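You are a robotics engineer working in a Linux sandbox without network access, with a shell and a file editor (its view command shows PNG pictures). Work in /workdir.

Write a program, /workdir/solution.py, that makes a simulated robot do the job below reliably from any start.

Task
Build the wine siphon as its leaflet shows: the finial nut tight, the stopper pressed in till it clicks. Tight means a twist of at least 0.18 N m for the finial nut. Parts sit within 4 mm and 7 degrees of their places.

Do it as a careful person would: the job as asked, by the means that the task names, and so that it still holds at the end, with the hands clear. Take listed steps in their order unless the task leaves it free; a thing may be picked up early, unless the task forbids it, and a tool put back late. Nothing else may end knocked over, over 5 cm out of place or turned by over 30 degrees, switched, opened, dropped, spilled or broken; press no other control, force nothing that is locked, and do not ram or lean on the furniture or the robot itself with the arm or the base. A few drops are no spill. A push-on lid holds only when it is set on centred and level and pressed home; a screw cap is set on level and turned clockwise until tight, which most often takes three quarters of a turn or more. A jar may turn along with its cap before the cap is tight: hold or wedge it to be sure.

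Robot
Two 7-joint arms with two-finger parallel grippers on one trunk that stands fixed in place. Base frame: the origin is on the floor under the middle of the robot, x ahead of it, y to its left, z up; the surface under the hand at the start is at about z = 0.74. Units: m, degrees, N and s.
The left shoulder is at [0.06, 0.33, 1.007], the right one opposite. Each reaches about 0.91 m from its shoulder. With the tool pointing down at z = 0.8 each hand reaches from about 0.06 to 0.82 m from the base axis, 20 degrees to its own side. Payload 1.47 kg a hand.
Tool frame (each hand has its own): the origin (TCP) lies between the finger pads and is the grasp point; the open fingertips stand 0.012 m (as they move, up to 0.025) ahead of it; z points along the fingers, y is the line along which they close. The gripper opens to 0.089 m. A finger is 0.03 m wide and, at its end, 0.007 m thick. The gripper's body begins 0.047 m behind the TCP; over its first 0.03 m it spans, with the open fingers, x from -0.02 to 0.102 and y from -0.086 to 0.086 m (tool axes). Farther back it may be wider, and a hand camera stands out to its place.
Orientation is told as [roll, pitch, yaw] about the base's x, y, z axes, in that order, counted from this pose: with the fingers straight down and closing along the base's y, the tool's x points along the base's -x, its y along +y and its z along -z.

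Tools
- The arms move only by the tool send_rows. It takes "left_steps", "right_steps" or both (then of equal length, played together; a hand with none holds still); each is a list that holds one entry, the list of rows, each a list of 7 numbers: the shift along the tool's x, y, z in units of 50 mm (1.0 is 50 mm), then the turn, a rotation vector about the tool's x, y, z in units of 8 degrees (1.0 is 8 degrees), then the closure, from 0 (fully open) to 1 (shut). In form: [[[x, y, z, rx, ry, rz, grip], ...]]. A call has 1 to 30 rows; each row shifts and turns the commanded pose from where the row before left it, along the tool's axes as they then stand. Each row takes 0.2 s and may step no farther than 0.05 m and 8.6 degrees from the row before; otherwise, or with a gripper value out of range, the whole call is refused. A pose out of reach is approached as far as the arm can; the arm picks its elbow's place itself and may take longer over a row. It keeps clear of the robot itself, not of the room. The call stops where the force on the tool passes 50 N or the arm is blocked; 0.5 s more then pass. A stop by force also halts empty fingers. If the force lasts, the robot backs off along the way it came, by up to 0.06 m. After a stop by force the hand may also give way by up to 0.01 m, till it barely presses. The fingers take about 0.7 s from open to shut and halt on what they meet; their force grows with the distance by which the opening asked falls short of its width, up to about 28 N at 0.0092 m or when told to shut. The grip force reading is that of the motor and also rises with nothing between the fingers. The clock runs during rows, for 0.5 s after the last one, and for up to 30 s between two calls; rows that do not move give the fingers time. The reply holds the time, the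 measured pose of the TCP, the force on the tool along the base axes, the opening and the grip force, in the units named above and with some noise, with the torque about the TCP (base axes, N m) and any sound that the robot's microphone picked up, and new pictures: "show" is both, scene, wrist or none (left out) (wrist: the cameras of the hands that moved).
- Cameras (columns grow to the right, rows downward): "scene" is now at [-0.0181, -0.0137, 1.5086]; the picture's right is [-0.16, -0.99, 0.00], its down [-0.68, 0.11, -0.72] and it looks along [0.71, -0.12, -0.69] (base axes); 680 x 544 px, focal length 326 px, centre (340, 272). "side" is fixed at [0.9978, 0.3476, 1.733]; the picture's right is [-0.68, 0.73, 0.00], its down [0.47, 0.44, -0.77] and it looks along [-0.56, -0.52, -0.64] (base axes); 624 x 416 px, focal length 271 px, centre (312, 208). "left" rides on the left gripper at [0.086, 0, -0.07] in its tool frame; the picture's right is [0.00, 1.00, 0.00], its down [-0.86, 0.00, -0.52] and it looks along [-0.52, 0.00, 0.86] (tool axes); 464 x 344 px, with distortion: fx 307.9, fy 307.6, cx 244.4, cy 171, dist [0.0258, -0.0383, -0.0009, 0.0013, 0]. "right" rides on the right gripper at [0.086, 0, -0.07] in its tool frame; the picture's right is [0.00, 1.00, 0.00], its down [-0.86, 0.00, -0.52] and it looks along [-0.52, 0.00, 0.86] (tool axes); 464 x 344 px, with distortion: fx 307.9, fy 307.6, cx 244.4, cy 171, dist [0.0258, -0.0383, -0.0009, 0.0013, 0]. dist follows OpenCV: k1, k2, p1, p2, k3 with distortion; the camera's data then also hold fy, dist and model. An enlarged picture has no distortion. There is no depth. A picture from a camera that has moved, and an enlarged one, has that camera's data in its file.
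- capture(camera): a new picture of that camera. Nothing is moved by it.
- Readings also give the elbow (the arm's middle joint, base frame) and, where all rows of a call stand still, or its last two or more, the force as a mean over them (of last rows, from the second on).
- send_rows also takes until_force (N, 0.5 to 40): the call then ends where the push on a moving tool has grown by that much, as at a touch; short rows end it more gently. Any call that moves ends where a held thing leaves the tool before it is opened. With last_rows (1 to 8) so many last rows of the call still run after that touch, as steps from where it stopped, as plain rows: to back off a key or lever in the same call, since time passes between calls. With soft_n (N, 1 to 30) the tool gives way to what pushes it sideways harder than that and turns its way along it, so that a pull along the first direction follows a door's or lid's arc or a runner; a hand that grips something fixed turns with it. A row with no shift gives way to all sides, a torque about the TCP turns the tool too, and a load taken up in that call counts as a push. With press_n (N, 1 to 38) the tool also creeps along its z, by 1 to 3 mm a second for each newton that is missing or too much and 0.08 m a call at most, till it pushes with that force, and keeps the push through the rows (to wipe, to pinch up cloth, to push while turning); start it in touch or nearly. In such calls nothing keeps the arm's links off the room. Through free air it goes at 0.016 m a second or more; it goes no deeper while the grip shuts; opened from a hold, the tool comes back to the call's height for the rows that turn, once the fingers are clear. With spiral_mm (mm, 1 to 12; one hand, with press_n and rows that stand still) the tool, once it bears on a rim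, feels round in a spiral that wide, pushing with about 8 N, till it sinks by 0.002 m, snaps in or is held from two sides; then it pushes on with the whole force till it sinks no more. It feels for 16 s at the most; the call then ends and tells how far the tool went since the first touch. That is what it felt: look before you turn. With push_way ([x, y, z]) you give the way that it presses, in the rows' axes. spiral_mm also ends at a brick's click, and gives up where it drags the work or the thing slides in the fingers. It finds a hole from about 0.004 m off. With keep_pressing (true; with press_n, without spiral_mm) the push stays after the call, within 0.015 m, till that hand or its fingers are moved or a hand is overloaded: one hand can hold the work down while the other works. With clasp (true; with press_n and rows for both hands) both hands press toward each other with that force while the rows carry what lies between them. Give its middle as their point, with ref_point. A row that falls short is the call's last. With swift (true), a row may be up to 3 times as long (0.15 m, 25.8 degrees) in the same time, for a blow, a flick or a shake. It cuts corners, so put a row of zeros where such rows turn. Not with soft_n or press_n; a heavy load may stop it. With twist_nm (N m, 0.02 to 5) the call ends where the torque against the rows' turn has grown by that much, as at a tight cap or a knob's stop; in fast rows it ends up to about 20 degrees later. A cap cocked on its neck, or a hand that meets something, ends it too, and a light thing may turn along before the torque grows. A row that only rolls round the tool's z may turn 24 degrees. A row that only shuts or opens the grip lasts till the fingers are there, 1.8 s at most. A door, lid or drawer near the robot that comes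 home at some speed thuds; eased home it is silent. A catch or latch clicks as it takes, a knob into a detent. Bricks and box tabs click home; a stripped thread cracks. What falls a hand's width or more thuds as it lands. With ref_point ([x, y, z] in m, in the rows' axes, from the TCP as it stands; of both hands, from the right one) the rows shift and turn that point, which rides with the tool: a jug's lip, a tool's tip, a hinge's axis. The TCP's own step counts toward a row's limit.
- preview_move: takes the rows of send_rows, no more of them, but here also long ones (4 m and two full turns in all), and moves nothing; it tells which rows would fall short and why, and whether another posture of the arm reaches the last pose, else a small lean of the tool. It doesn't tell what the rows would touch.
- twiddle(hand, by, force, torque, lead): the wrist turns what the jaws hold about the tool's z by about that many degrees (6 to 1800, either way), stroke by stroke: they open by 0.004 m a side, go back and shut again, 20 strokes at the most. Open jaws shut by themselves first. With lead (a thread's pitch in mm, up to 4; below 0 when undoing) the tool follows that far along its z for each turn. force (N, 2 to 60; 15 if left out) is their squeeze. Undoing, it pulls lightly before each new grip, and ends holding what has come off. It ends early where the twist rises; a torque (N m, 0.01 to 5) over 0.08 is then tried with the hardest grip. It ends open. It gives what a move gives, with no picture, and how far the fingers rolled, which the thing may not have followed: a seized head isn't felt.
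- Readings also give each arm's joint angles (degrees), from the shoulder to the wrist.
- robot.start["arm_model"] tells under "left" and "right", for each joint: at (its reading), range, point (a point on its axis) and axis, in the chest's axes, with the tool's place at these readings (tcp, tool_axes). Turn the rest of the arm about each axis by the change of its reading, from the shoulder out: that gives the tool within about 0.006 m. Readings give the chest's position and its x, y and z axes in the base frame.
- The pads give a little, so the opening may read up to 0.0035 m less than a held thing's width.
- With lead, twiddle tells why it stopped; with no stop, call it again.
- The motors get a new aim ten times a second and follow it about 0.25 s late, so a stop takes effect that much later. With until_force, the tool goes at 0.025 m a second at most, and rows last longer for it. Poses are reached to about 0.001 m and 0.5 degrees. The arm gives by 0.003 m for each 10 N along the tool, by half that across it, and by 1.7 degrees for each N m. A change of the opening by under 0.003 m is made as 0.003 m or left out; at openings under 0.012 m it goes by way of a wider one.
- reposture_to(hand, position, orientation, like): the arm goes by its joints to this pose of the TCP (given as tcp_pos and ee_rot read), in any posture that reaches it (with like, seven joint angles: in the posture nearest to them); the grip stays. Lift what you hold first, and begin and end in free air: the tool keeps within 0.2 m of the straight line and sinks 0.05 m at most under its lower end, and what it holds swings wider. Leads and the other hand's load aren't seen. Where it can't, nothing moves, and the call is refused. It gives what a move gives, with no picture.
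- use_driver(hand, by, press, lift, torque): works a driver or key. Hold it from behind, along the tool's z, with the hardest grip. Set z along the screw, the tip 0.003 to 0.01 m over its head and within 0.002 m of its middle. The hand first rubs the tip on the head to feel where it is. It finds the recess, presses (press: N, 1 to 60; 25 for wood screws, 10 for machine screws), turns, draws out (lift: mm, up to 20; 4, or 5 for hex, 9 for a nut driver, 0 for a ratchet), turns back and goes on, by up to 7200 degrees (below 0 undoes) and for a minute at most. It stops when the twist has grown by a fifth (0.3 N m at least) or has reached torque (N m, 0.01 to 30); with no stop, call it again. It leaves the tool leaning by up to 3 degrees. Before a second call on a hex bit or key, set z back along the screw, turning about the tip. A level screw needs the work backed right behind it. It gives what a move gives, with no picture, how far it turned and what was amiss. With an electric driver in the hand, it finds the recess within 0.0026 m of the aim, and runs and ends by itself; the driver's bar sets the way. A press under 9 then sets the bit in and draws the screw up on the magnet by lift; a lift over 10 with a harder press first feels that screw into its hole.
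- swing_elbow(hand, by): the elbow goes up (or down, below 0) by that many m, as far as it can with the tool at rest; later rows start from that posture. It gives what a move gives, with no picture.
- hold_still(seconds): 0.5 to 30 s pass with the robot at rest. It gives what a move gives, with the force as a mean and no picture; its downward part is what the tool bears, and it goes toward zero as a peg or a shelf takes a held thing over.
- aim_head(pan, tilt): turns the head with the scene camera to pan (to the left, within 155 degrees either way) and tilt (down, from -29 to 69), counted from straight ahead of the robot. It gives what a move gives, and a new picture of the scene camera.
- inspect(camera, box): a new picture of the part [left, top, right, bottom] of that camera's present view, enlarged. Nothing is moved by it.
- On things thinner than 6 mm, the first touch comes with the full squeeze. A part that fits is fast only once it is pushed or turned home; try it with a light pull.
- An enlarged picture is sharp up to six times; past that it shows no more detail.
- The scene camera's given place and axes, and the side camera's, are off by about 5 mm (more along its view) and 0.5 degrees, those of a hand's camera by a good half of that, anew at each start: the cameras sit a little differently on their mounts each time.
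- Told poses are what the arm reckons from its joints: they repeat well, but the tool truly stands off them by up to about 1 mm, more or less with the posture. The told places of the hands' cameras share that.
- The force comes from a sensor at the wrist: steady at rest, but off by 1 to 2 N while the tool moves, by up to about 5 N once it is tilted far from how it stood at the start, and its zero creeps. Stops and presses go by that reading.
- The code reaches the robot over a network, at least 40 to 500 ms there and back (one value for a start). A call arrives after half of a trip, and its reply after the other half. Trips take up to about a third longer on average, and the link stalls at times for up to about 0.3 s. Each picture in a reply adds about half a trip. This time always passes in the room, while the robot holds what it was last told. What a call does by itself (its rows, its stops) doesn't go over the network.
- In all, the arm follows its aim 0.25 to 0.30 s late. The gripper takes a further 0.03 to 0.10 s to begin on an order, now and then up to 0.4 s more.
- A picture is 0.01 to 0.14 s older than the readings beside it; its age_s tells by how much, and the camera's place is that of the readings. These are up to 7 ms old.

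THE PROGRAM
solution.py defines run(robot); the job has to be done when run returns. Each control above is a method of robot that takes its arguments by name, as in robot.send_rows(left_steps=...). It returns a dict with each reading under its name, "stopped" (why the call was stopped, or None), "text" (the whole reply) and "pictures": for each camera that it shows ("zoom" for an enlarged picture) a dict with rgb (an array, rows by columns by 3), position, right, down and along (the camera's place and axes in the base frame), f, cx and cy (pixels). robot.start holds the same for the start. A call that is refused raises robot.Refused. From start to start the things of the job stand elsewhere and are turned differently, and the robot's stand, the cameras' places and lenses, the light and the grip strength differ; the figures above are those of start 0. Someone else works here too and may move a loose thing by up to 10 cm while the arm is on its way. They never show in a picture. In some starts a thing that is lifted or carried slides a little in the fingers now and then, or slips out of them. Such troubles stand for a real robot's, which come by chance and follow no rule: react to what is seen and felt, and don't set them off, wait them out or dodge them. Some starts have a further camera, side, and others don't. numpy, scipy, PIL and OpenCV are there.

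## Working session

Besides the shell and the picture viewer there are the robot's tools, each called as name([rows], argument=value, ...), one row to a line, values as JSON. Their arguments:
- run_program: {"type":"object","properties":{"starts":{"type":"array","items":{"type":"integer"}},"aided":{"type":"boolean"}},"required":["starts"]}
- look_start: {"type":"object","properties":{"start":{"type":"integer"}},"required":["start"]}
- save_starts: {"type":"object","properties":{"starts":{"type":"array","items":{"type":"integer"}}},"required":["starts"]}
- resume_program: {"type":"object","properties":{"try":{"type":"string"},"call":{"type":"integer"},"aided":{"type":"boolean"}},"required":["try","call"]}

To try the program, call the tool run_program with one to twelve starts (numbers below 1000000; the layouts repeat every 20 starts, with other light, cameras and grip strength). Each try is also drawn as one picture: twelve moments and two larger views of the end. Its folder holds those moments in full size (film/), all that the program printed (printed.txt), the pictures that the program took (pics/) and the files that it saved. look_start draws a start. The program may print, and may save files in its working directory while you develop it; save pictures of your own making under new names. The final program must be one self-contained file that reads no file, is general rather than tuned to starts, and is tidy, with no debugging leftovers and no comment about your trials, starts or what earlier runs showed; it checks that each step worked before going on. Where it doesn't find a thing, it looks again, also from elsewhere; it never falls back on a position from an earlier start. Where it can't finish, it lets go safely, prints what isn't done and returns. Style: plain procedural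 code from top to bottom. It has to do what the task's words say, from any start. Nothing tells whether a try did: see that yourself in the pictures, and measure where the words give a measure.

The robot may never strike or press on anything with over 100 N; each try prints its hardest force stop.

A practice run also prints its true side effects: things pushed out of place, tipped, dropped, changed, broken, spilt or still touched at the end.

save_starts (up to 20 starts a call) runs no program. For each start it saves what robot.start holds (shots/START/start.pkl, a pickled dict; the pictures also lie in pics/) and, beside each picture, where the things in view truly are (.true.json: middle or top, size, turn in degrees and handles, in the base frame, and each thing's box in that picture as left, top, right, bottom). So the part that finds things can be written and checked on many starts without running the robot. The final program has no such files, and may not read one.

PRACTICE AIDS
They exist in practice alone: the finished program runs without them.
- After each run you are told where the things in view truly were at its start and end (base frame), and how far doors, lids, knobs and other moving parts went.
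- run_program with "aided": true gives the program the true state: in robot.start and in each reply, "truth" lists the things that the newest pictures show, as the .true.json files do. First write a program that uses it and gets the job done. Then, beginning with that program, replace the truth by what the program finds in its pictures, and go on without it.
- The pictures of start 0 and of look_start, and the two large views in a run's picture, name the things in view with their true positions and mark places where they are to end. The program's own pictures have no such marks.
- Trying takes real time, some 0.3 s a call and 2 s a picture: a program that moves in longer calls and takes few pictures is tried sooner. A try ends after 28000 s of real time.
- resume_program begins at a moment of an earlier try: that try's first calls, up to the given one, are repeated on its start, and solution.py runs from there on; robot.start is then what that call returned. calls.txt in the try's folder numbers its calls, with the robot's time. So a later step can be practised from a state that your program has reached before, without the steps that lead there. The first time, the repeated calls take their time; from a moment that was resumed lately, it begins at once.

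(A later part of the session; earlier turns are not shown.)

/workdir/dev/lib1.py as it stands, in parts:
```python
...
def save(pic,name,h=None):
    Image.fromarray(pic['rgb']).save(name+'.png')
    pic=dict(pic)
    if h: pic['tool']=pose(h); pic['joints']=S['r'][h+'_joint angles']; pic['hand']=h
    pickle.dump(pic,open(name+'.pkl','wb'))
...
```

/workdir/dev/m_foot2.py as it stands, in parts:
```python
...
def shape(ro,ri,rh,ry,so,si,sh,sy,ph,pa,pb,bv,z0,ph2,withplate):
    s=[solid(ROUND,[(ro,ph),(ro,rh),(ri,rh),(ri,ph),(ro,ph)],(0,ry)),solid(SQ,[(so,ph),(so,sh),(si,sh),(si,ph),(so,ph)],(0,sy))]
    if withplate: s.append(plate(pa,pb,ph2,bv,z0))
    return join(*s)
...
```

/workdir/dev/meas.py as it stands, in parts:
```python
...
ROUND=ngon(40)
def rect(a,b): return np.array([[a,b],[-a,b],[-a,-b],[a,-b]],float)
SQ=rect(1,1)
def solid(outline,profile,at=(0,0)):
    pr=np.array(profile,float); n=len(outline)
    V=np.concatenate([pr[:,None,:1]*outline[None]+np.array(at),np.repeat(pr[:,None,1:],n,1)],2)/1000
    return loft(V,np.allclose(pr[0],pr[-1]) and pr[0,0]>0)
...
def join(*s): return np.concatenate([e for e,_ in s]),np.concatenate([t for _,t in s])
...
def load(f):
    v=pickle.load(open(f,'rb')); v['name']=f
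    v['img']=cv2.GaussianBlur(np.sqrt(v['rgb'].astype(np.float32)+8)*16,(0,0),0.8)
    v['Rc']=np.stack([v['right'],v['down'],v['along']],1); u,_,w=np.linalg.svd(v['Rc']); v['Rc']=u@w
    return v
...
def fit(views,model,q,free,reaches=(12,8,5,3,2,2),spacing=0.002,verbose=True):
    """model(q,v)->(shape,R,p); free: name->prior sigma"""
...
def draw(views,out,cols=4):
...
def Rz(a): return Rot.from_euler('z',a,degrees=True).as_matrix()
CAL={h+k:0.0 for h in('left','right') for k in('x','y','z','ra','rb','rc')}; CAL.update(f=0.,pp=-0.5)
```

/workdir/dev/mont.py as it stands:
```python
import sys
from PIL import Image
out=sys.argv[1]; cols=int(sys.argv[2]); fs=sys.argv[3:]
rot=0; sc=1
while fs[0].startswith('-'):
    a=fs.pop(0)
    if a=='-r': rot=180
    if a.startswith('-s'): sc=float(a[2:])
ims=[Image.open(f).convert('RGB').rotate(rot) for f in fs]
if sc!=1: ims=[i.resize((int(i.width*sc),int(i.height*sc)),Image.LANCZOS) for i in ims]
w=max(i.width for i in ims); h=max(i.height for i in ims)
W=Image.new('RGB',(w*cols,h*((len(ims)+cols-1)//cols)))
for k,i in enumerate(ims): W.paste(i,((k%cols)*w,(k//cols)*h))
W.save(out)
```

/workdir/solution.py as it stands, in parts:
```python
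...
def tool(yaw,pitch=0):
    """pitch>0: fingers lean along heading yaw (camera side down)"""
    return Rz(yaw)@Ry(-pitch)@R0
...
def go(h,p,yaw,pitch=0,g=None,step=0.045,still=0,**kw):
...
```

View /tmp/m.png

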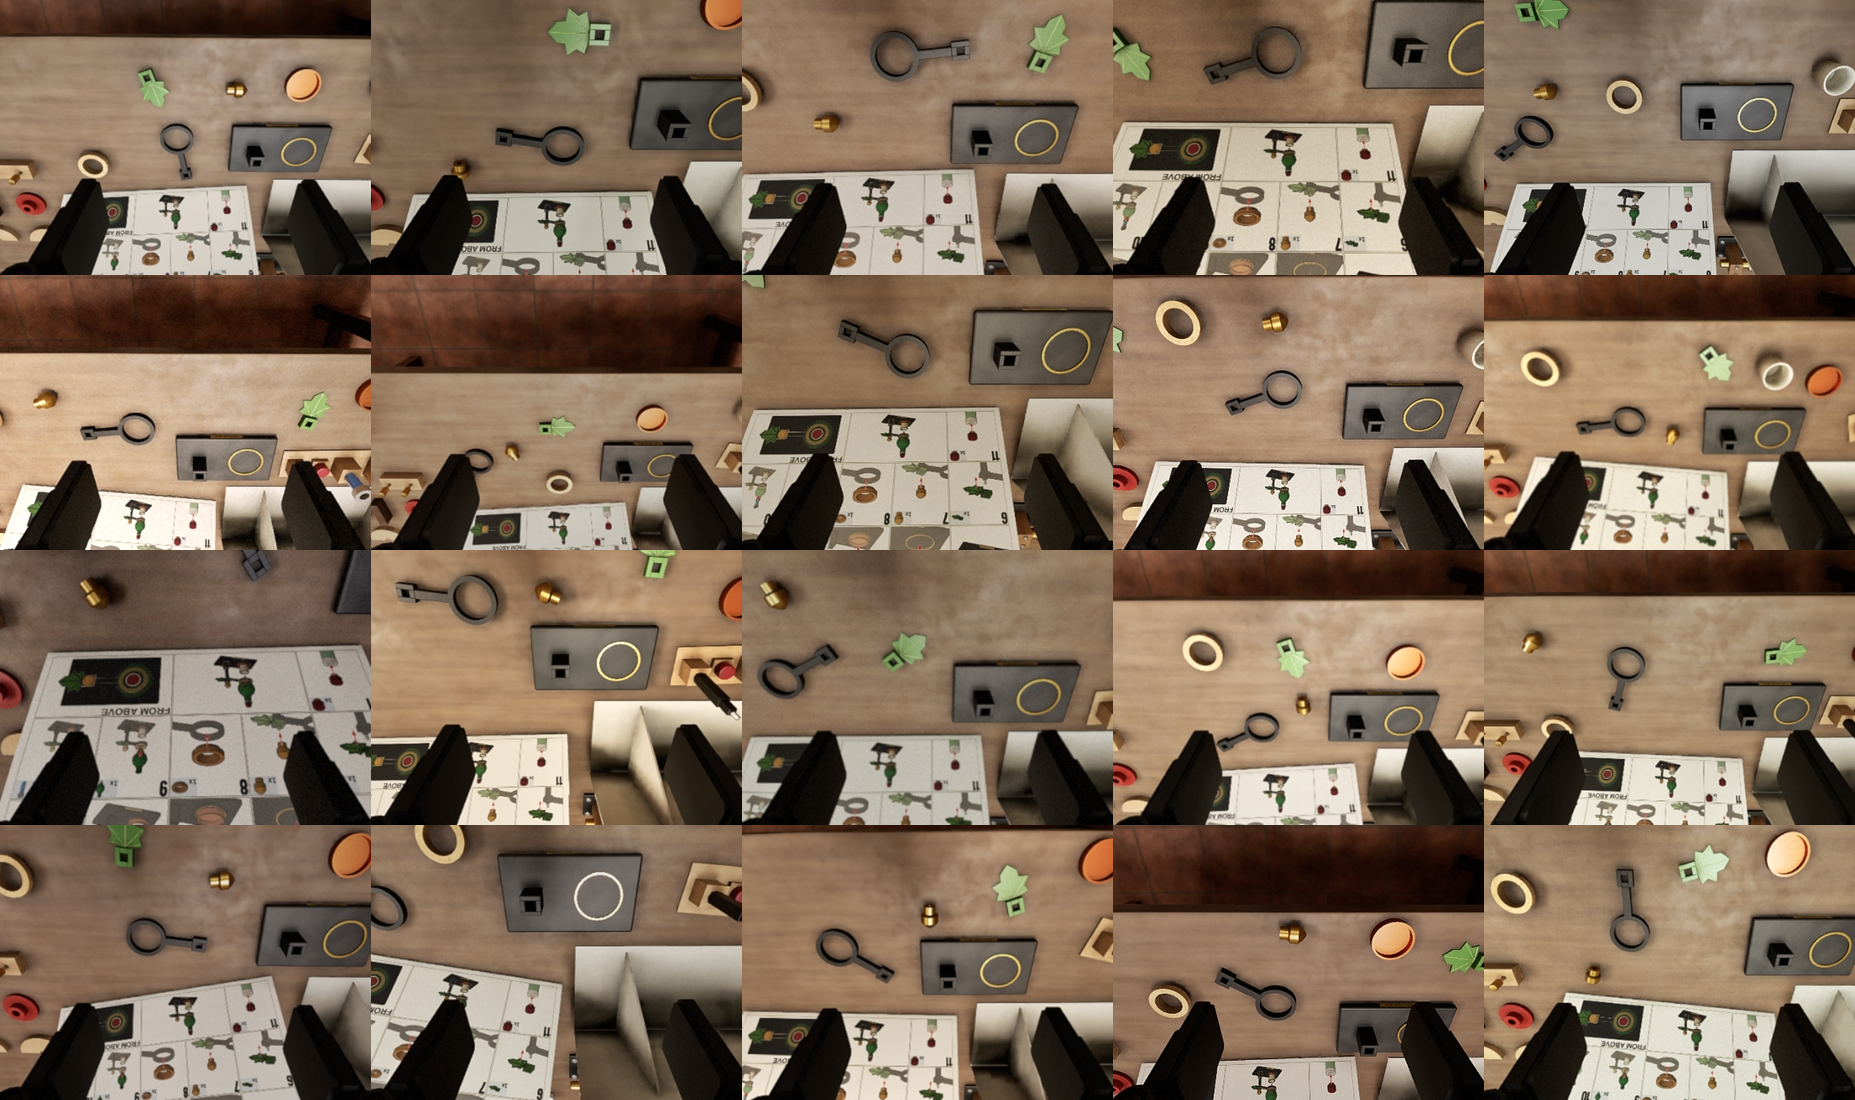

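```bash
cd /workdir; R=runs/004_start2; python3 dev/mont.py /tmp/m.png 4 $R/flask_0.png $R/flask_1.png $R/flask_2.png $R/holder_0.png $R/holder_1.png $R/holder_2.png $R/Lfoot0.png $R/foot0.png; python3 -c "
import pickle
print(pickle.load(open('dev/cal004.pkl','rb')))
v=pickle.load(open('runs/004_start2/foot0.pkl','rb')); print({k:v[k] for k in v if k!='rgb'})
v=pickle.load(open('runs/004_start2/ring0.pkl','rb')); print({k:v[k] for k in v if k!='rgb'})
"; cat dev/m_foot2.py
```

```text
{'right': {'leftx': 0.0, 'lefty': 0.0, 'leftz': 0.0, 'leftra': 0.0, 'leftrb': 0.0, 'leftrc': 0.0, 'rightx': np.float64(-0.3122840347051953), 'righty': np.float64(-0.5768195449776632), 'rightz': np.float64(-2.8526258848065402), 'rightra': np.float64(0.0782777236596034), 'rightrb': np.float64(0.19284008311406242), 'rightrc': np.float64(-0.22696987037870958), 'f': 0.0, 'pp': -0.5, 'ro': np.float64(33.62330726102181), 'ri': np.float64(30.26861366218333), 'rh': np.float64(19.00311986469282), 'ry': 40, 'so': np.float64(12.826041502486591), 'si': np.float64(7.326191904734439), 'sh': 56, 'sy': -50, 'ph': np.float64(18.931378915438817), 'pa': np.float64(54.7898766858293), 'pb': np.float64(94.6873417870512), 'bv': np.float64(2.899647349899142), 'z0': np.float64(2.5340156648910805), 'ph2': np.float64(15.673534545815661), 'X': np.float64(529.7566231267922), 'Y': np.float64(-90.70599416876476), 'Z': np.float64(738.4652858545609), 'yaw': np.float64(-0.004439266027273972), '0#x': np.float64(-0.28778512030443326), '0#y': np.float64(0.17561705740075248), '0#z': np.float64(-0.543081702467507), '1#x': np.float64(0.5337176195123853), '1#y': np.float64(-0.4238253094069145), '1#z': np.float64(0.5578461953904188), '2#x': np.float64(-0.015881182913777138), '2#y': np.float64(-0.48603246399577515), '2#z': np.float64(-0.2686319489837593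), '3#x': np.float64(-0.1410682307214212), '3#y': np.float64(0.43068302104520145), '3#z': np.float64(-0.43267761832394624), '4#x': np.float64(0.3244800730563845), '4#y': np.float64(0.13968418325690235), '4#z': np.float64(1.2799682175508453), '5#x': np.float64(0.018160014241264365), '5#y': np.float64(0.46991940857527587), '5#z': np.float64(-0.3057762823779523), '6#x': np.float64(0.0795257154452465), '6#y': np.float64(-0.18024536673544994), '6#z': np.float64(-0.07800526208489938), '7#x': np.float64(0.2102715731420885), '7#y': np.float64(-0.036191574475855366), '7#z': np.float64(1.6828013075405786), '8#x': np.float64(0.0303684743481851), '8#y': np.float64(-0.6681009564436722), '8#z': np.float64(-0.60264362032917), '9#x': np.float64(-0.752140401868219), '9#y': np.float64(0.5781886921002465), '9#z': np.float64(-1.2927805319495234)}, 'left': {'leftx': np.float64(0.022821114220367145), 'lefty': np.float64(0.685863359237492), 'leftz': np.float64(-0.1424298956542544), 'leftra': np.float64(0.021876985774255536), 'leftrb': np.float64(0.07122789290804166), 'leftrc': np.float64(-0.3641617533123553), 'rightx': 0.0, 'righty': 0.0, 'rightz': 0.0, 'rightra': 0.0, 'rightrb': 0.0, 'rightrc': 0.0, 'f': 0.0, 'pp': -0.5, 'ro': np.float64(33.59784829525887), 'ri': np.float64(30.285196332410564), 'rh': np.float64(18.956663852641153), 'ry': 40, 'so': np.float64(12.834028169618694), 'si': np.float64(7.418350276069066), 'sh': 56, 'sy': -50, 'ph': np.float64(18.915135661363472), 'pa': np.float64(54.70222139332727), 'pb': np.float64(94.65672929908507), 'bv': np.float64(2.184585104468529), 'z0': np.float64(-1.979039632403261), 'ph2': np.float64(15.201332702029585), 'X': np.float64(529.9606255674199), 'Y': np.float64(-88.82632367628021), 'Z': np.float64(739.7520096116149), 'yaw': np.float64(0.41547510316624947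), '0#x': np.float64(-0.04876321305413522), '0#y': np.float64(0.2917429685854899), '0#z': np.float64(-0.1757549996628629), '1#x': np.float64(0.22896056113192803), '1#y': np.float64(-0.32594492833782757), '1#z': np.float64(-0.46333262066074793), '2#x': np.float64(0.05852146598527553), '2#y': np.float64(0.01092828435047678), '2#z': np.float64(-0.08186584853875824), '3#x': np.float64(0.030349719758890916), '3#y': np.float64(0.0040792620653689726), '3#z': np.float64(0.18828308291377827), '4#x': np.float64(-0.09264068618841373), '4#y': np.float64(-0.041161351929036485), '4#z': np.float64(0.10770015396349812), '5#x': np.float64(-0.09109410566347023), '5#y': np.float64(-0.002663958161052393), '5#z': np.float64(0.2602818271411812), '6#x': np.float64(-0.16774362496032877), '6#y': np.float64(0.0030750898922612163), '6#z': np.float64(0.11077311321086984), '7#x': np.float64(0.08222613231047869), '7#y': np.float64(0.05961471170627882), '7#z': np.float64(0.05695280151556584)}}
{'position': array([ 0.462 , -0.0897,  1.0063]), 'right': array([-0.0046,  1.    , -0.003 ]), 'down': array([0.9662, 0.0053, 0.2577]), 'along': array([ 0.2577, -0.0018, -0.9662]), 'f': 413.0, 'cx': 233.4, 'cy': 175.0, 'age_s': 0.018, 'tool': (array([ 0.5259, -0.0894,  0.9158]), array([[-0.9607733 , -0.00445863, -0.27729909],
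       [-0.00335375,  0.99998444, -0.00445863],
       [ 0.27731465, -0.00335375, -0.9607733 ]])), 'joints': [64.4, 35.6, -53.1, 89.3, 31.1, 86.2, -174.4], 'hand': 'right'}
{'position': array([ 0.4619, -0.0898,  1.0064]), 'right': array([-0.0044,  1.    , -0.003 ]), 'down': array([0.9662, 0.0051, 0.2577]), 'along': array([ 0.2577, -0.0018, -0.9662]), 'f': 1019.4, 'cx': 78.2, 'cy': 175.5, 'age_s': 0.036, 'tool': (array([ 0.5259, -0.0894,  0.9158]), array([[-0.9607733 , -0.00445863, -0.27729909],
       [-0.00335375,  0.99998444, -0.00445863],
       [ 0.27731465, -0.00335375, -0.9607733 ]])), 'joints': [64.4, 35.6, -53.1, 89.3, 31.1, 86.2, -174.4], 'hand': 'right'}
import sys; sys.path.insert(0,'/workdir/dev')
from meas import *
import functools
D='/workdir/runs/004_start2/'
def plate(a,b,h,r,z0):
    rings=[]
    for ang in (-90,-60,-30,0,0,30,60,90):
        z=(z0+r if len(rings)<4 else h-r)+r*math.sin(math.radians(ang)); d=r*math.cos(math.radians(ang))-r
        rings.append(np.c_[rect(a+d,b+d),np.full(4,z)])
    return loft(np.array([rings[0]*[0,0,1]]+rings+[rings[-1]*[0,0,1]])/1000,False)
@functools.lru_cache(None)
def shape(ro,ri,rh,ry,so,si,sh,sy,ph,pa,pb,bv,z0,ph2,withplate):
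    s=[solid(ROUND,[(ro,ph),(ro,rh),(ri,rh),(ri,ph),(ro,ph)],(0,ry)),solid(SQ,[(so,ph),(so,sh),(si,sh),(si,ph),(so,ph)],(0,sy))]
    if withplate: s.append(plate(pa,pb,ph2,bv,z0))
    return join(*s)
G=dict(ro=33.6,ri=30.3,rh=19,ry=40,so=12.8,si=7.4,sh=56,sy=-50,ph=16,pa=55,pb=95,bv=3,z0=0,ph2=16)
def model(q,v):
    k=v['k']; e=np.array([q.get(f'{k}#{a}',0) for a in 'xyz'])
    return shape(*[q[k] for k in G],WP),Rz(q['yaw']),(np.array([q['X'],q['Y'],q['Z']])+e)/1000
out={}
for h,pre,n in(('right','',10),('left','L',8)):
    views=[]
    for k in range(n):
        for s in('foot','ring','sock'):
            v=load(D+f'{pre}{s}{k}.pkl'); v['k']=k; views.append(v)
    q={**CAL,**G,'X':530.,'Y':-90.,'Z':740.,'yaw':0.}; WP=False
    free={h+k:3 for k in 'xyz'}; free.update({h+k:0.4 for k in('ra','rb','rc')}); free.update(X=3,Y=3,Z=3,yaw=1)
    q=fit(views[::3],model,q,free,reaches=(14,10,8,5,3),spacing=0.003,verbose=False)
    for k in range(n):
        for a in 'xyz': q[f'{k}#{a}']=0.; free[f'{k}#{a}']=0.4
    free.update({k:2 for k in('ro','ri','rh','so','si','ph')})
    q=fit(views,model,q,free,reaches=(8,5,3,2),spacing=0.002)
    WP=True
    q=fit(views,model,q,dict(pa=1,pb=1,bv=2,z0=2,ph2=2),reaches=(5,3,2),spacing=0.003)
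    q=fit(views,model,q,dict(bv=2,z0=2,ph2=2,**free),reaches=(3,2),spacing=0.003)
    draw(views[:12],f'/tmp/{h}.png'); out[h]=q
pickle.dump(out,open('/workdir/dev/cal004.pkl','wb'))
```

View /tmp/m.png

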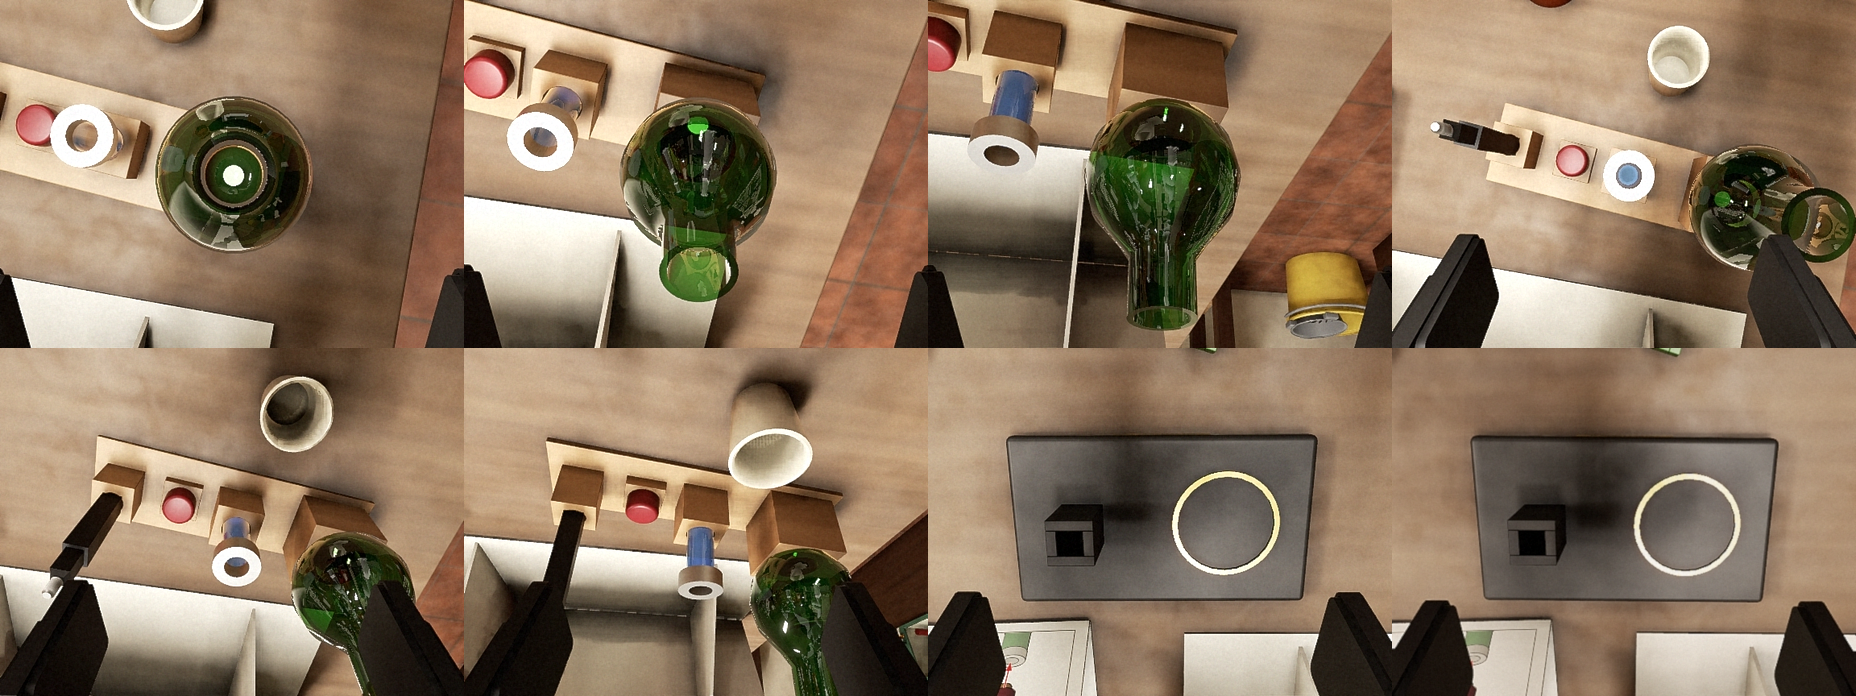

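```bash
cd /workdir; cat > dev/m_more.py <<'EOF'
import sys; sys.path.insert(0,'/workdir/dev')
from meas import *
cal=pickle.load(open('/workdir/dev/cal004.pkl','rb'))
allv=[]
def run(h,files,shape,G,X,Y,yaw,fixed=(),Z=0,sp=0.002,freeyaw=True,sig=2,reaches=(10,8,5,3,2,2)):
    views=[load('/workdir/runs/'+f+'.pkl') for f in files]
    for k,v in enumerate(views): v['k']=k
    def model(q,v):
        e=np.array([q.get(f"{v['k']}#{a}",0) for a in 'xyz'])
        return shape(**{k:q[k] for k in G}),Rz(q['yaw']),(np.array([q['X'],q['Y'],q['Z']])+e)/1000
    q={**{k:cal[h][k] for k in CAL},**G,'X':X,'Y':Y,'Z':cal[h]['Z']+Z,'yaw':yaw}
    free=dict(X=3,Y=3,Z=0.3)
    if freeyaw: free['yaw']=2
    print('--',files[0])
    q=fit(views,model,q,free,reaches=(14,10,8),spacing=sp,verbose=False)
    free.update({k:sig for k in G if k not in fixed})
    for k in range(len(views)):
        for a in 'xyz': q[f'{k}#{a}']=0.; free[f'{k}#{a}']=0.3
    q=fit(views,model,q,free,reaches=reaches,spacing=sp)
    allv.extend(views)
def block(a,r,h,y,t):
    return solid(SQ,[(0,t),(a,t),(a,h),(0,h)],(0,y))
def holder(a,b,t,a1,h1,y1,a2,h2,y2,a3,h3,y3,a4,h4,y4):
    return join(solid(rect(a,b),[(0,0),(1,0),(1,t),(0,t)]),block(a1,0,h1,y1,t),block(a2,0,h2,y2,t),block(a3,0,h3,y3,t),block(a4,0,h4,y4,t))
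run('left',['004_start2/holder_1','004_start2/holder_2','004_start2/flask_1','004_start2/flask_2','010_start2/hold0','010_start2/hold1','010_start2/stopper_held'],holder,
    dict(a=35,b=117.5,t=5,a1=17,h1=35,y1=-92,a2=15,h2=14,y2=-44,a3=17.5,h3=38,y3=2.5,a4=27,h4=56,y4=82.5),517,221,-5.)
def flask(r1,r2,r3,r4,r5,r6,r7,r8,rn,ri,h):
    return solid(ROUND,[(0,50),(r1,50),(r2,60),(r3,70),(r4,80),(r5,90),(r6,100),(r7,110),(r8,120),(rn,128),(rn,h),(ri,h),(ri,128),(0,128)])
run('left',['004_start2/flask_0','004_start2/flask_1','004_start2/flask_2','004_start2/holder_1','004_start2/holder_2'],flask,dict(r1=29,r2=35,r3=39,r4=40,r5=39,r6=36,r7=29,r8=20,rn=15.5,ri=12,h=154),524,303.5,0.,Z=6,freeyaw=False,sp=0.003)
draw(allv,'/tmp/a.png')
EOF
python3 dev/m_more.py
```

```text
-- 004_start2/holder_1
X=515.90(0.14) Y=221.51(0.21) Z=740.52(0.21) yaw=-4.36(0.03) a=34.63(0.06) b=116.83(0.19) t=4.64(0.20) a1=14.92(0.06) h1=39.36(0.30) y1=-92.28(0.20) a2=15.32(0.06) h2=13.46(0.28) y2=-44.29(0.20) a3=17.97(0.05) h3=39.38(0.22) y3=2.53(0.18) a4=27.94(0.06) h4=55.12(0.22) y4=82.33(0.20)
median res 0.2510042628938207
-- 004_start2/flask_0
X=523.10(0.25) Y=303.85(0.17) Z=745.22(0.26) r1=27.15(0.47) r2=33.97(0.40) r3=38.21(0.27) r4=39.44(0.16) r5=37.76(0.31) r6=35.04(0.24) r7=27.08(0.50) r8=19.09(0.63) rn=15.45(0.09) ri=12.43(0.11) h=154.32(0.33)
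median res 0.4151983313668362
```

View /tmp/a.png

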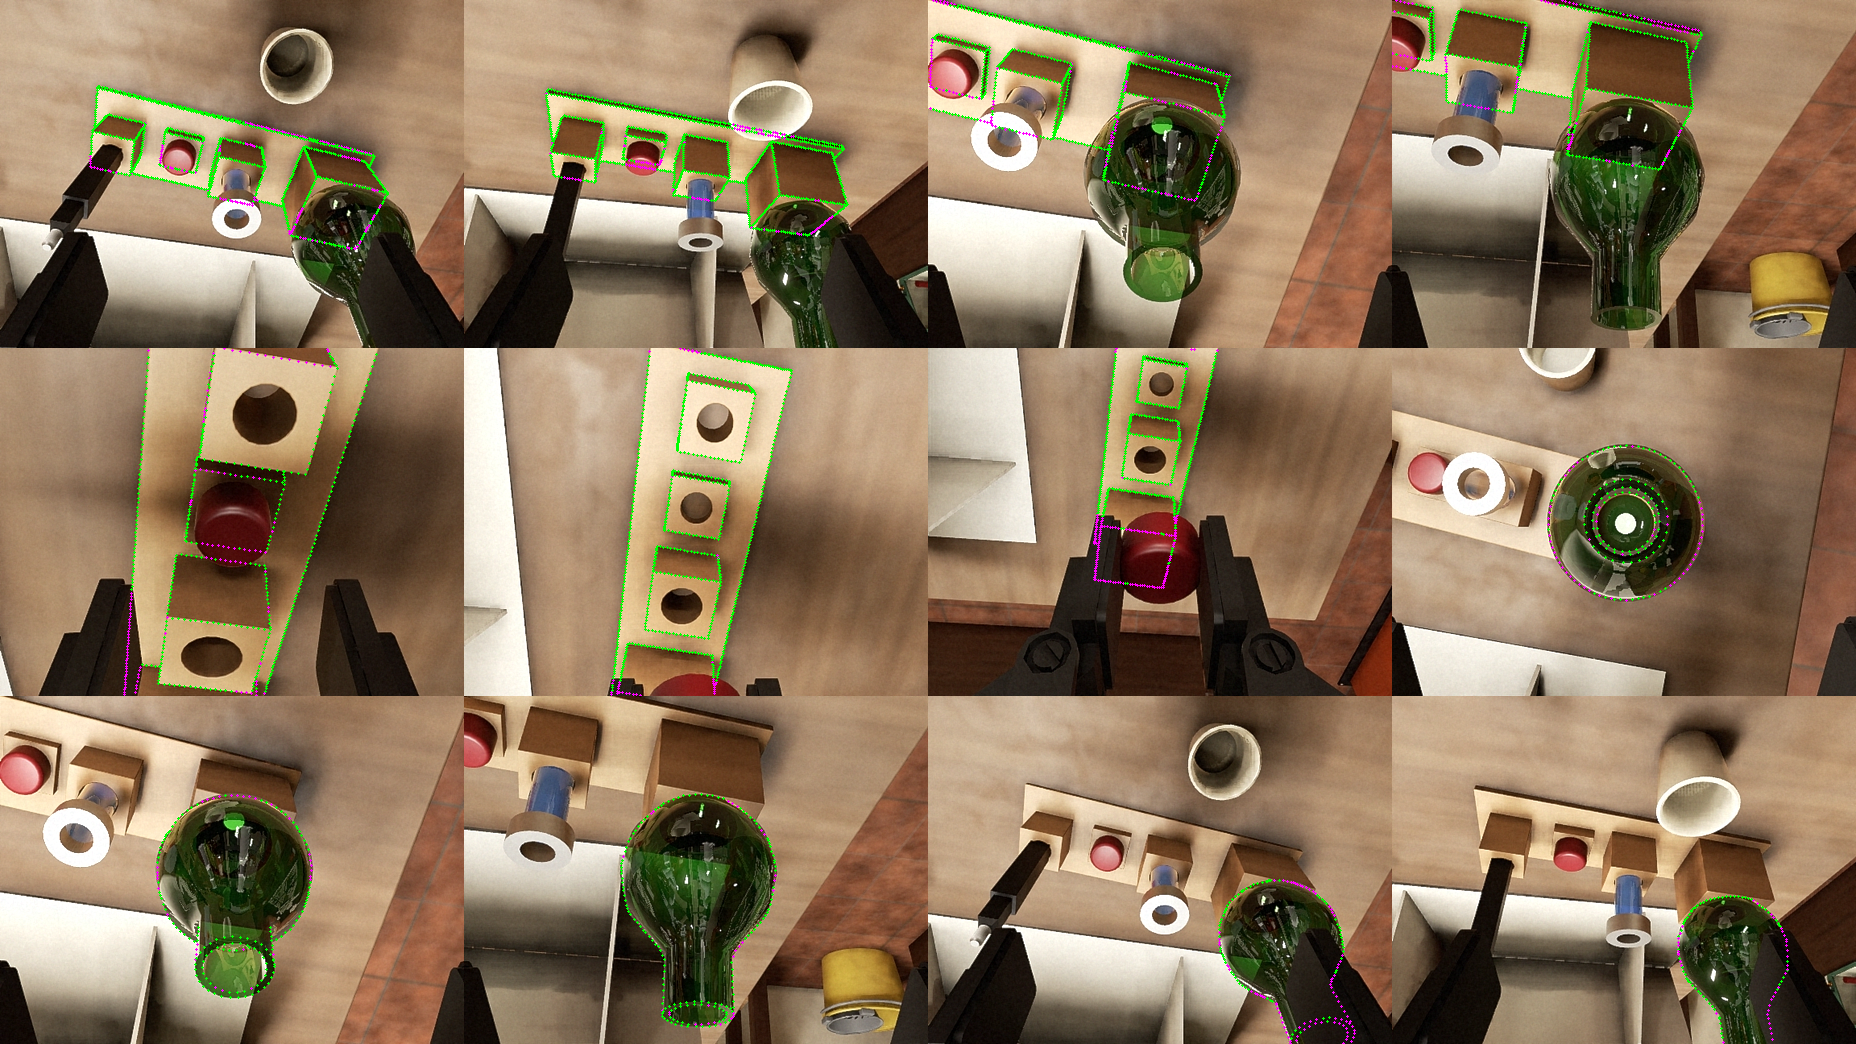

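```bash
mkdir -p /workdir/dev/src; cd /workdir/dev; cat > src/00_head.py <<'EOF'
"""Builds the wine siphon, part by part in the order of its leaflet.

The hand cameras find each part by the outline of its shape. A part is looked at again just
before it is taken, measured in the fingers together with its seat, lowered by feel, and
looked at once more after it is let go.
"""
import math

import cv2
import numpy as np
from scipy.spatial.transform import Rotation


class Trouble(Exception):
    """A step has not worked."""


SIDE = {'left': 1, 'right': -1}
STATE = {}      # the robot, its newest reply, the table's height and what else stands on it
ARMS = {}       # for each hand: its commanded pose, its grip and its camera's offset
PLACES = {}     # for each thing that stands somewhere: its pose as last seen
BUILT = []      # the parts that sit in their places
RANDOM = np.random.default_rng(1)


# ---------------------------------------------------------------- poses

def turn(x=0.0, y=0.0, z=0.0):
    """The rotation by a rotation vector given in degrees."""
    return Rotation.from_rotvec([x, y, z], degrees=True).as_matrix()


def pose(place=(0, 0, 0), axes=np.eye(3)):
    matrix = np.eye(4)
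    matrix[:3, :3], matrix[:3, 3] = axes, place
    return matrix


def carry(where, points):
    return np.asarray(points) @ where[:3, :3].T + where[:3, 3]


def heading(vector):
    return math.degrees(math.atan2(vector[1], vector[0]))


def angle_between(a, b):
    return math.degrees(math.atan2(np.linalg.norm(np.cross(a, b)), np.dot(a, b)))


def wrap(angle, period=360):
    return (angle + period / 2) % period - period / 2


def tool_pose(stance):
    """A stance is x, y, z, yaw and pitch; with pitch above 0 the camera's side is the low one."""
    return pose(stance[:3], turn(z=stance[3]) @ turn(y=-stance[4]) @ np.diag([-1.0, 1.0, -1.0]))


def raised(stance, by):
    return np.asarray(stance) + [0, 0, by, 0, 0]


EOF
cat > src/30_motion.py <<'EOF'
# ---------------------------------------------------------------- moving the arms

def call(control, **arguments):
    STATE['reply'] = getattr(STATE['robot'], control)(**arguments)
    return STATE['reply']


def reading(hand, name):
    return np.array(STATE['reply'][f'{hand}_{name}'])


def measured_pose(hand):
    axes = Rotation.from_euler('xyz', reading(hand, 'ee_rot'), degrees=True).as_matrix()
    return pose(reading(hand, 'tcp_pos'), axes @ np.diag([-1.0, 1.0, -1.0]))


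def stance_of(tool, near_yaw):
    """The stance nearest to a tool pose, with its yaw counted on from near_yaw."""
    yaw = near_yaw + wrap(heading(tool[:3, 1]) - 90 - near_yaw)
    pitch = math.degrees(math.atan2(tool[:3, 2] @ turn(z=yaw)[:, 0], -tool[2, 2]))
    return np.array([*tool[:3, 3], yaw, pitch])


def adopt_measured(hand, near_yaw):
    ARMS[hand]['aim'] = measured_pose(hand)
    ARMS[hand]['stance'] = stance_of(ARMS[hand]['aim'], near_yaw)


def rows_through(start, stances, grip):
    rows = []
    for stance in stances:
        goal = tool_pose(stance)
        step = np.linalg.inv(start) @ goal
        spin = Rotation.from_matrix(step[:3, :3]).as_rotvec(degrees=True)
        rows.append([*(step[:3, 3] / 0.05).tolist(), *(spin / 8).tolist(), grip])
        start = goal
    return rows


def along_way(way, marks, wanted):
    return np.stack([np.interp(wanted, marks, column) for column in way.T], axis=1)


def follow(hand, way, pace=0.03, **options):
    """Leads the hand through the stances, pace metres a row. Tells why it stopped, if it did."""
    arm = ARMS[hand]
    way = np.vstack([arm['stance'], way])
    legs = np.diff(way, axis=0)
    lengths = np.maximum(np.linalg.norm(legs[:, :3], axis=1) / pace, np.linalg.norm(legs[:, 3:], axis=1) / 7.5)
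    marks = np.concatenate([[0], np.cumsum(lengths + 1e-6)])
    bounds = np.linspace(0, marks[-1], math.ceil(marks[-1] / 26) + 1)
    for begin, end in zip(bounds, bounds[1:]):
        count = math.ceil(end - begin) + 2
        speeds = np.minimum(1, np.minimum(np.arange(1, count + 1), np.arange(count, 0, -1)) / 2.5)
        stances = along_way(way, marks, begin + np.cumsum(speeds) / speeds.sum() * (end - begin))
        rows = rows_through(arm['aim'], [*stances, stances[-1], stances[-1]], arm['grip'])
        stopped = call('send_rows', **{hand + '_steps': [rows]}, **options)['stopped']
        if stopped:
            passed = along_way(way, marks, np.linspace(begin, end, 2000))
            nearest = passed[np.argmin(np.linalg.norm(passed[:, :3] - reading(hand, 'tcp_pos'), axis=1))]
            if "row's line" in stopped:
                arm['stance'], arm['aim'] = nearest, tool_pose(nearest)
            else:
                adopt_measured(hand, nearest[3])
            return stopped
        arm['stance'], arm['aim'] = stances[-1], tool_pose(stances[-1])
    return None


def stance_error(hand, stance):
    return stance - stance_of(measured_pose(hand), stance[3])


def move(hand, way, pace=0.03):
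    """A move through free air that has to arrive."""
    goal = np.atleast_2d(way)[-1]
    for _ in range(2):
        stopped = follow(hand, way, pace)
        if stopped:
            raise Trouble(f'the {hand} hand was stopped: {stopped}')
        error = stance_error(hand, goal)
        if np.linalg.norm(error[:3]) < 0.003 and np.linalg.norm(error[3:]) < 2:
            return
        call('hold_still', seconds=0.5)
        adopt_measured(hand, goal[3])
        way = goal
    raise Trouble(f'the {hand} hand falls short of {np.round(goal, 3)}')


def set_grip(hand, gap):
    """Opens the fingers to gap, or shuts them with 0. Returns the opening that results."""
    ARMS[hand]['grip'] = float(np.clip(1 - gap / WIDEST, 0, 1))
    call('send_rows', **{hand + '_steps': [[[0, 0, 0, 0, 0, 0, ARMS[hand]['grip']]] * 2]})
    return float(reading(hand, 'finger_gap'))


EOF
cat > gather.py <<'EOF'
WIDEST=0.0888
import pickle
def bearing(hand,p): return heading(np.array(p[:2])-[0.06,0.33*SIDE[hand]])
def snap(hand,name,box=[0,0,464,344]):
    r=STATE['robot'].inspect(camera=hand,box=box); pic=dict(r['pictures']['zoom']); pic.update(hand=hand,tool=measured_pose(hand),gap=float(reading(hand,'finger_gap')),joints=reading(hand,'joint angles'))
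    pickle.dump(pic,open(name+'.pkl','wb'))
def run(robot):
    STATE.update(robot=robot,reply=robot.start)
    pickle.dump(robot.start.get('truth'),open('truth.pkl','wb'))
    for h in SIDE:
        ARMS[h]=dict(grip=0.0); adopt_measured(h,0)
    for h in SIDE:
        s=ARMS[h]['stance']; move(h,[[*s[:2],max(s[2],1.06),s[3],0],[0.33,SIDE[h]*0.42,1.06,bearing(h,[0.33,SIDE[h]*0.42])+SIDE[h]*30,0]])
        print(h,reading(h,'joint angles'),stance_error(h,ARMS[h]['stance']).round(4))
    for h in SIDE:
        for k,(x,y,z) in enumerate([(0.33,0.33,1.02),(0.33,0.1,1.02),(0.50,0.1,1.06),(0.50,0.33,1.06)]):
            p=[x,SIDE[h]*y,z]; yaw=SIDE[h]*max(0,SIDE[h]*bearing(h,p)+20)
            try: move(h,[[*ARMS[h]['stance'][:2],max(z,ARMS[h]['stance'][2]),*ARMS[h]['stance'][3:]],[*p,yaw,0]])
            except Trouble as e: print(e)
            print(h,p,round(yaw),reading(h,'joint angles'),stance_error(h,ARMS[h]['stance']).round(4)); snap(h,f'{h}{k}')
        move(h,[0.33,SIDE[h]*0.42,1.06,bearing(h,[0.33,SIDE[h]*0.42])+SIDE[h]*30,0])
    if TEST:
        h='right'; s=np.array([0.5,-0.2,1.0,-40,0.]); move(h,s)
        for d in ([0,0,0],[0,0,0],[0.001,0,0],[0.0005,0,0],[-0.0005,0,0],[0,0.0003,0],[0,0,-0.01],[0,0,-0.01],[0,0,0.02],[0.02,0,0],[0,0,0]):
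            s=s+[*d,0,0]; follow(h,s,pace=0.004); print(d,(stance_error(h,s)*[1000,1000,1000,1,1]).round(2)); call('hold_still',seconds=0.5); print('    ',(stance_error(h,s)*[1000,1000,1000,1,1]).round(2))
        for goal in ([0.6,-0.1,0.9,-40,0],[0.8,0.1,1.0,-40,0],[0.5,-0.2,1.0,60,0]):
            st=along_way(np.array([s,goal]),[0,1],np.linspace(0.1,1,10))
            r=robot.preview_move(right_steps=[rows_through(ARMS[h]['aim'],st,0.)]); print({k:v for k,v in r.items() if k!='truth'})
        print(follow(h,[0.5,0.25,1.2,-40,0])); print(STATE['reply']['text'][-900:]); print(stance_error(h,ARMS[h]['stance']))
        call('hold_still',seconds=0.5); adopt_measured(h,-40)
        print(follow(h,s)); print(stance_error(h,s))
EOF
cat src/00_head.py src/30_motion.py gather.py > ../solution.py; echo "TEST=True" >> ../solution.py
```

```text
(no output)
```

run_program(starts=[0], aided=true)

```text
start 0: the program ran to its end; ended at 79 s after 49 calls; force stops 0; side effects: none; picture: runs/012_start0/film.png
truly, at the start (base frame, m): copper drip dish middle [0.495, -0.07, 0.747], turned -24.0 degrees; stoneware tasting cup middle [0.498, 0.073, 0.764], turned 38.0 degrees; square iron post middle [0.633, 0.108, 0.813], turned -96.0 degrees; ring arm middle [0.644, -0.285, 0.746], turned 11.0 degrees; iron vine leaf middle [0.508, -0.331, 0.746], turned 18.0 degrees; cork ring middle [0.671, -0.467, 0.749], turned -94.0 degrees; siphon flask middle [0.65, 0.282, 0.823], turned 84.0 degrees; ice tube middle [0.642, 0.202, 0.786], turned 84.0 degrees; finial nut middle [0.503, -0.183, 0.753], turned -90.0 degrees; tube stopper middle [0.637, 0.156, 0.757], turned 84.0 degrees; parts holder middle [0.642, 0.2, 0.768], turned -96.0 degrees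; siphon foot middle [0.63, -0.09, 0.768], turned -90.0 degrees; tap leaflet middle [0.811, 0.13, 0.873], turned 90.0 degrees
truly, at the end (base frame, m): copper drip dish middle [0.495, -0.07, 0.747], turned -24.0 degrees; stoneware tasting cup middle [0.498, 0.073, 0.764], turned 38.0 degrees; square iron post middle [0.633, 0.108, 0.813], turned -96.0 degrees; ring arm middle [0.644, -0.285, 0.746], turned 11.0 degrees; iron vine leaf middle [0.508, -0.331, 0.746], turned 18.0 degrees; cork ring middle [0.671, -0.467, 0.749], turned -94.0 degrees; siphon flask middle [0.65, 0.282, 0.823], turned 84.0 degrees; ice tube middle [0.642, 0.202, 0.786], turned 84.0 degrees; finial nut middle [0.503, -0.183, 0.753], turned -90.0 degrees; tube stopper middle [0.637, 0.156, 0.757], turned 84.0 degrees; siphon foot middle [0.63, -0.09, 0.768], turned -90.0 degrees; siphon leaflet middle [0.844, -0.341, 0.873], turned -86.0 degrees
0.e+00  2.e-01  0.e+00]
right [0.5, -0.33, 1.06] -20 [  75.8  -21.8  -64.2  109.4  -19.6   81.  -143.4] [-0.0003  0.0005  0.0003  0.2    -0.    ]
[0, 0, 0] [-0.7  0.6  0.  -0.1 -0. ]
     [-0.7  0.6  0.  -0.1 -0. ]
[0, 0, 0] [-0.7  0.6  0.  -0.1 -0. ]
     [-0.7  0.6  0.  -0.1 -0. ]
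[0.001, 0, 0] [-0.6  0.6  0.1 -0.1 -0. ]
     [-0.6  0.6  0.1 -0.1 -0. ]
[0.0005, 0, 0] [-0.1  0.5  0.1 -0.1 -0. ]
     [-0.1  0.6  0.1 -0.1 -0. ]
[-0.0005, 0, 0] [-0.6  0.6  0.1 -0.1 -0. ]
     [-0.6  0.6  0.1 -0.1 -0. ]
[0, 0.0003, 0] [-0.6  0.9  0.1 -0.1 -0. ]
     [-0.6  0.9  0.1 -0.1 -0. ]
[0, 0, -0.01] [-0.5  0.7  0.6 -0.1 -0. ]
     [-0.6  0.7  0.4 -0.1 -0. ]
[0, 0, -0.01] [-0.5  0.3 -0.2 -0.1 -0. ]
     [-0.6  0.3  0.8 -0.1 -0. ]
[0, 0, 0.02] [-0.7  0.3  1.2 -0.1 -0. ]
     [-0.7  0.3  1.2 -0.1 -0. ]
[0.02, 0, 0] [-0.7  0.7  0.7 -0.1 -0. ]
     [-0.7  0.6  0.8 -0.1 -0. ]
[0, 0, 0] [-0.7  0.6  0.8 -0.1 -0. ]
     [-0.7  0.6  0.8 -0.1 -0. ]
{'stopped': None, 'text': 'every row is in reach', 'every row is in reach': '', 'pictures': {}}
{'stopped': None, 'text': 'right hand would fall short: row 6, 7, 8, 9, 10 (row 6: the arm is stretched; short by 0.024 m and 0.0 degrees; no clear posture reaches the last pose from here)', 'right hand would fall short': 'row 6, 7, 8, 9, 10 (row 6: the arm is stretched; short by 0.024 m and 0.0 degrees; no clear posture reaches the last pose from here)', 'pictures': {}}
{'stopped': None, 'text': 'every row is in reach', 'every row is in reach': '', 'pictures': {}}
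None
.4195, 1.0597]
left_ee_rot: [-0.2, -0.1, 48.5]
left_wrist_force: [0.1, -0.1, 0.1]
left_torque: [0.01, 0.03, 0.0]
left_finger_gap: 0.0888
left_gripper_force: 0.1
left_joint angles: [13.3, -42.4, -21.6, 134.6, -14.4, 85.7, -133.5]
left_elbow: [-0.0931, 0.386, 1.2562]
right_tcp_pos: [0.5085, 0.0851, 1.1266]
right_ee_rot: [0.0, 0.0, -39.9]
right_wrist_force: [-0.1, -0.1, -0.6]
right_torque: [0.0, -0.01, 0.01]
right_finger_gap: 0.0888
right_gripper_force: 0.0
right_joint angles: [49.9, 47.9, -34.7, 21.1, 27.5, 113.9, -103.2]
right_elbow: [0.2411, -0.1611, 1.1721]
right hand out of reach, approached as far as the arm can: row 12 (row 12: the arm is stretched; short by 0.004 m and 0.0 degrees)
right joints allow a turn about the tool's z of: [280.0, -70.0]
chest position: [0.0001, -0.0001, 1.007]
chest axes: [[1.0, 0.0, -0.0001], [0.0, 1.0, 0.0], [0.0001, 0.0, 1.0]]
head pan, tilt: [-9.3, 43.6]
[-0.0085  0.1649  0.0734 -0.1     0.    ]
None
[1.6e-03 2.0e-04 2.0e-04 3.0e-01 2.0e-01]
```

```bash
cd /workdir; head -12 runs/012_start0/printed.txt; cat > dev/pm.py <<'EOF'
import sys,pickle,numpy as np
from PIL import Image
out=sys.argv[1]; cols=int(sys.argv[2]); sc=float(sys.argv[3]); fs=sys.argv[4:]
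ims=[Image.fromarray(pickle.load(open(f,'rb'))['rgb']) for f in fs]
if sc!=1: ims=[i.resize((int(i.width*sc),int(i.height*sc)),Image.LANCZOS) for i in ims]
w=max(i.width for i in ims); h=max(i.height for i in ims)
W=Image.new('RGB',(w*cols,h*((len(ims)+cols-1)//cols)))
for k,i in enumerate(ims): W.paste(i,((k%cols)*w,(k//cols)*h))
W.save(out)
EOF
python3 dev/pm.py /tmp/m.png 4 1 runs/012_start0/{right0,right1,left1,left0,right3,right2,left2,left3}.pkl
```

```text
left [  15.8  -43.1  -23.3  134.4  -15.5   86.3 -132.2] [0.0006 0.0004 0.     0.0346 0.1   ]
right [  49.   -58.7  -39.1  132.3  -33.1   98.  -110.6] [ 0.0004 -0.0003 -0.0003  0.0649 -0.1   ]
left [0.33, 0.33, 1.02] 20 [  27.4  -45.1  -19.8  143.1  -14.1   80.7 -144.6] [ 0.0001 -0.0003  0.0002  0.0002  0.1   ]
left [0.33, 0.1, 1.02] 0 [  45.3  -24.    -4.2  131.4   -1.6   72.6 -137.8] [ 2.000e-04  2.000e-04 -2.000e-04 -2.003e-01  2.000e-01]
left [0.5, 0.1, 1.06] 0 [  39.5    3.5  -12.5   97.5    1.    79.2 -153. ] [-0.0003 -0.0004 -0.0004 -0.2003  0.2   ]
left [0.5, 0.33, 1.06] 20 [  25.8   -8.6  -23.8  110.2   -3.4   77.6 -157. ] [ 0.0001 -0.0001 -0.0001 -0.0997 -0.1   ]
right [0.33, -0.33, 1.02] -20 [  60.8  -60.2  -38.7  141.   -33.    92.2 -122.3] [ 0.0001  0.0004  0.      0.1    -0.1   ]
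right [0.33, -0.1, 1.02] 0 [  87.3  -31.6  -37.8  130.6  -19.4   76.2 -121.2] [-0.0002 -0.0002  0.0003  0.2     0.    ]
right [0.5, -0.1, 1.06] 0 [  89.8    8.1  -66.8   97.4    7.4   79.5 -157.9] [-5.e-04  1.e-04  0.e+00  2.e-01  0.e+00]
right [0.5, -0.33, 1.06] -20 [  75.8  -21.8  -64.2  109.4  -19.6   81.  -143.4] [-0.0003  0.0005  0.0003  0.2    -0.    ]
[0, 0, 0] [-0.7  0.6  0.  -0.1 -0. ]
     [-0.7  0.6  0.  -0.1 -0. ]
```

View /tmp/m.png

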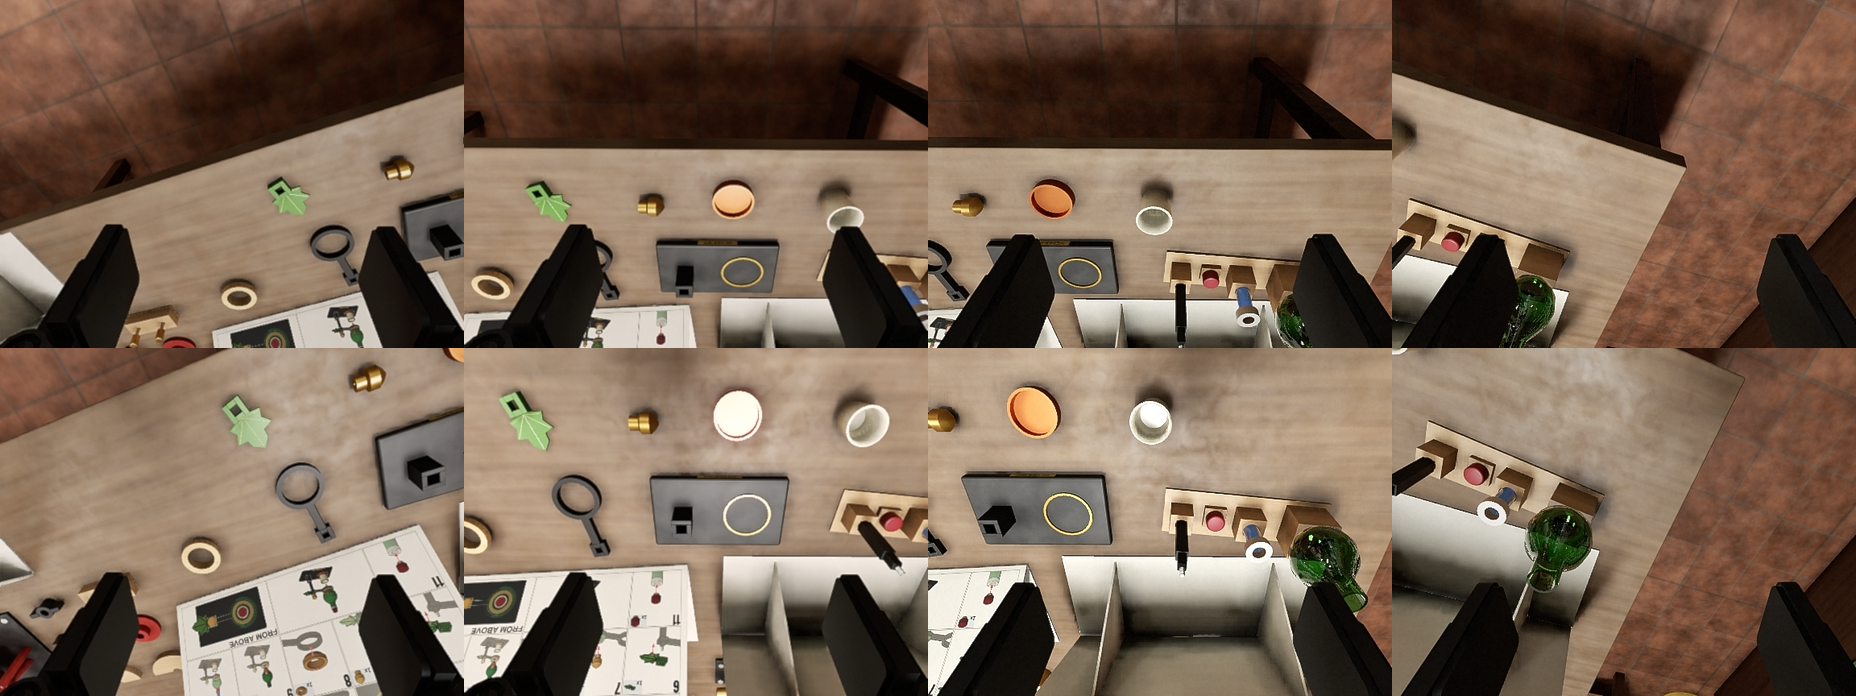

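```bash
cd /workdir; sed -i 's/^TEST=True/TEST=False/' solution.py
```

```text
(no output)
```

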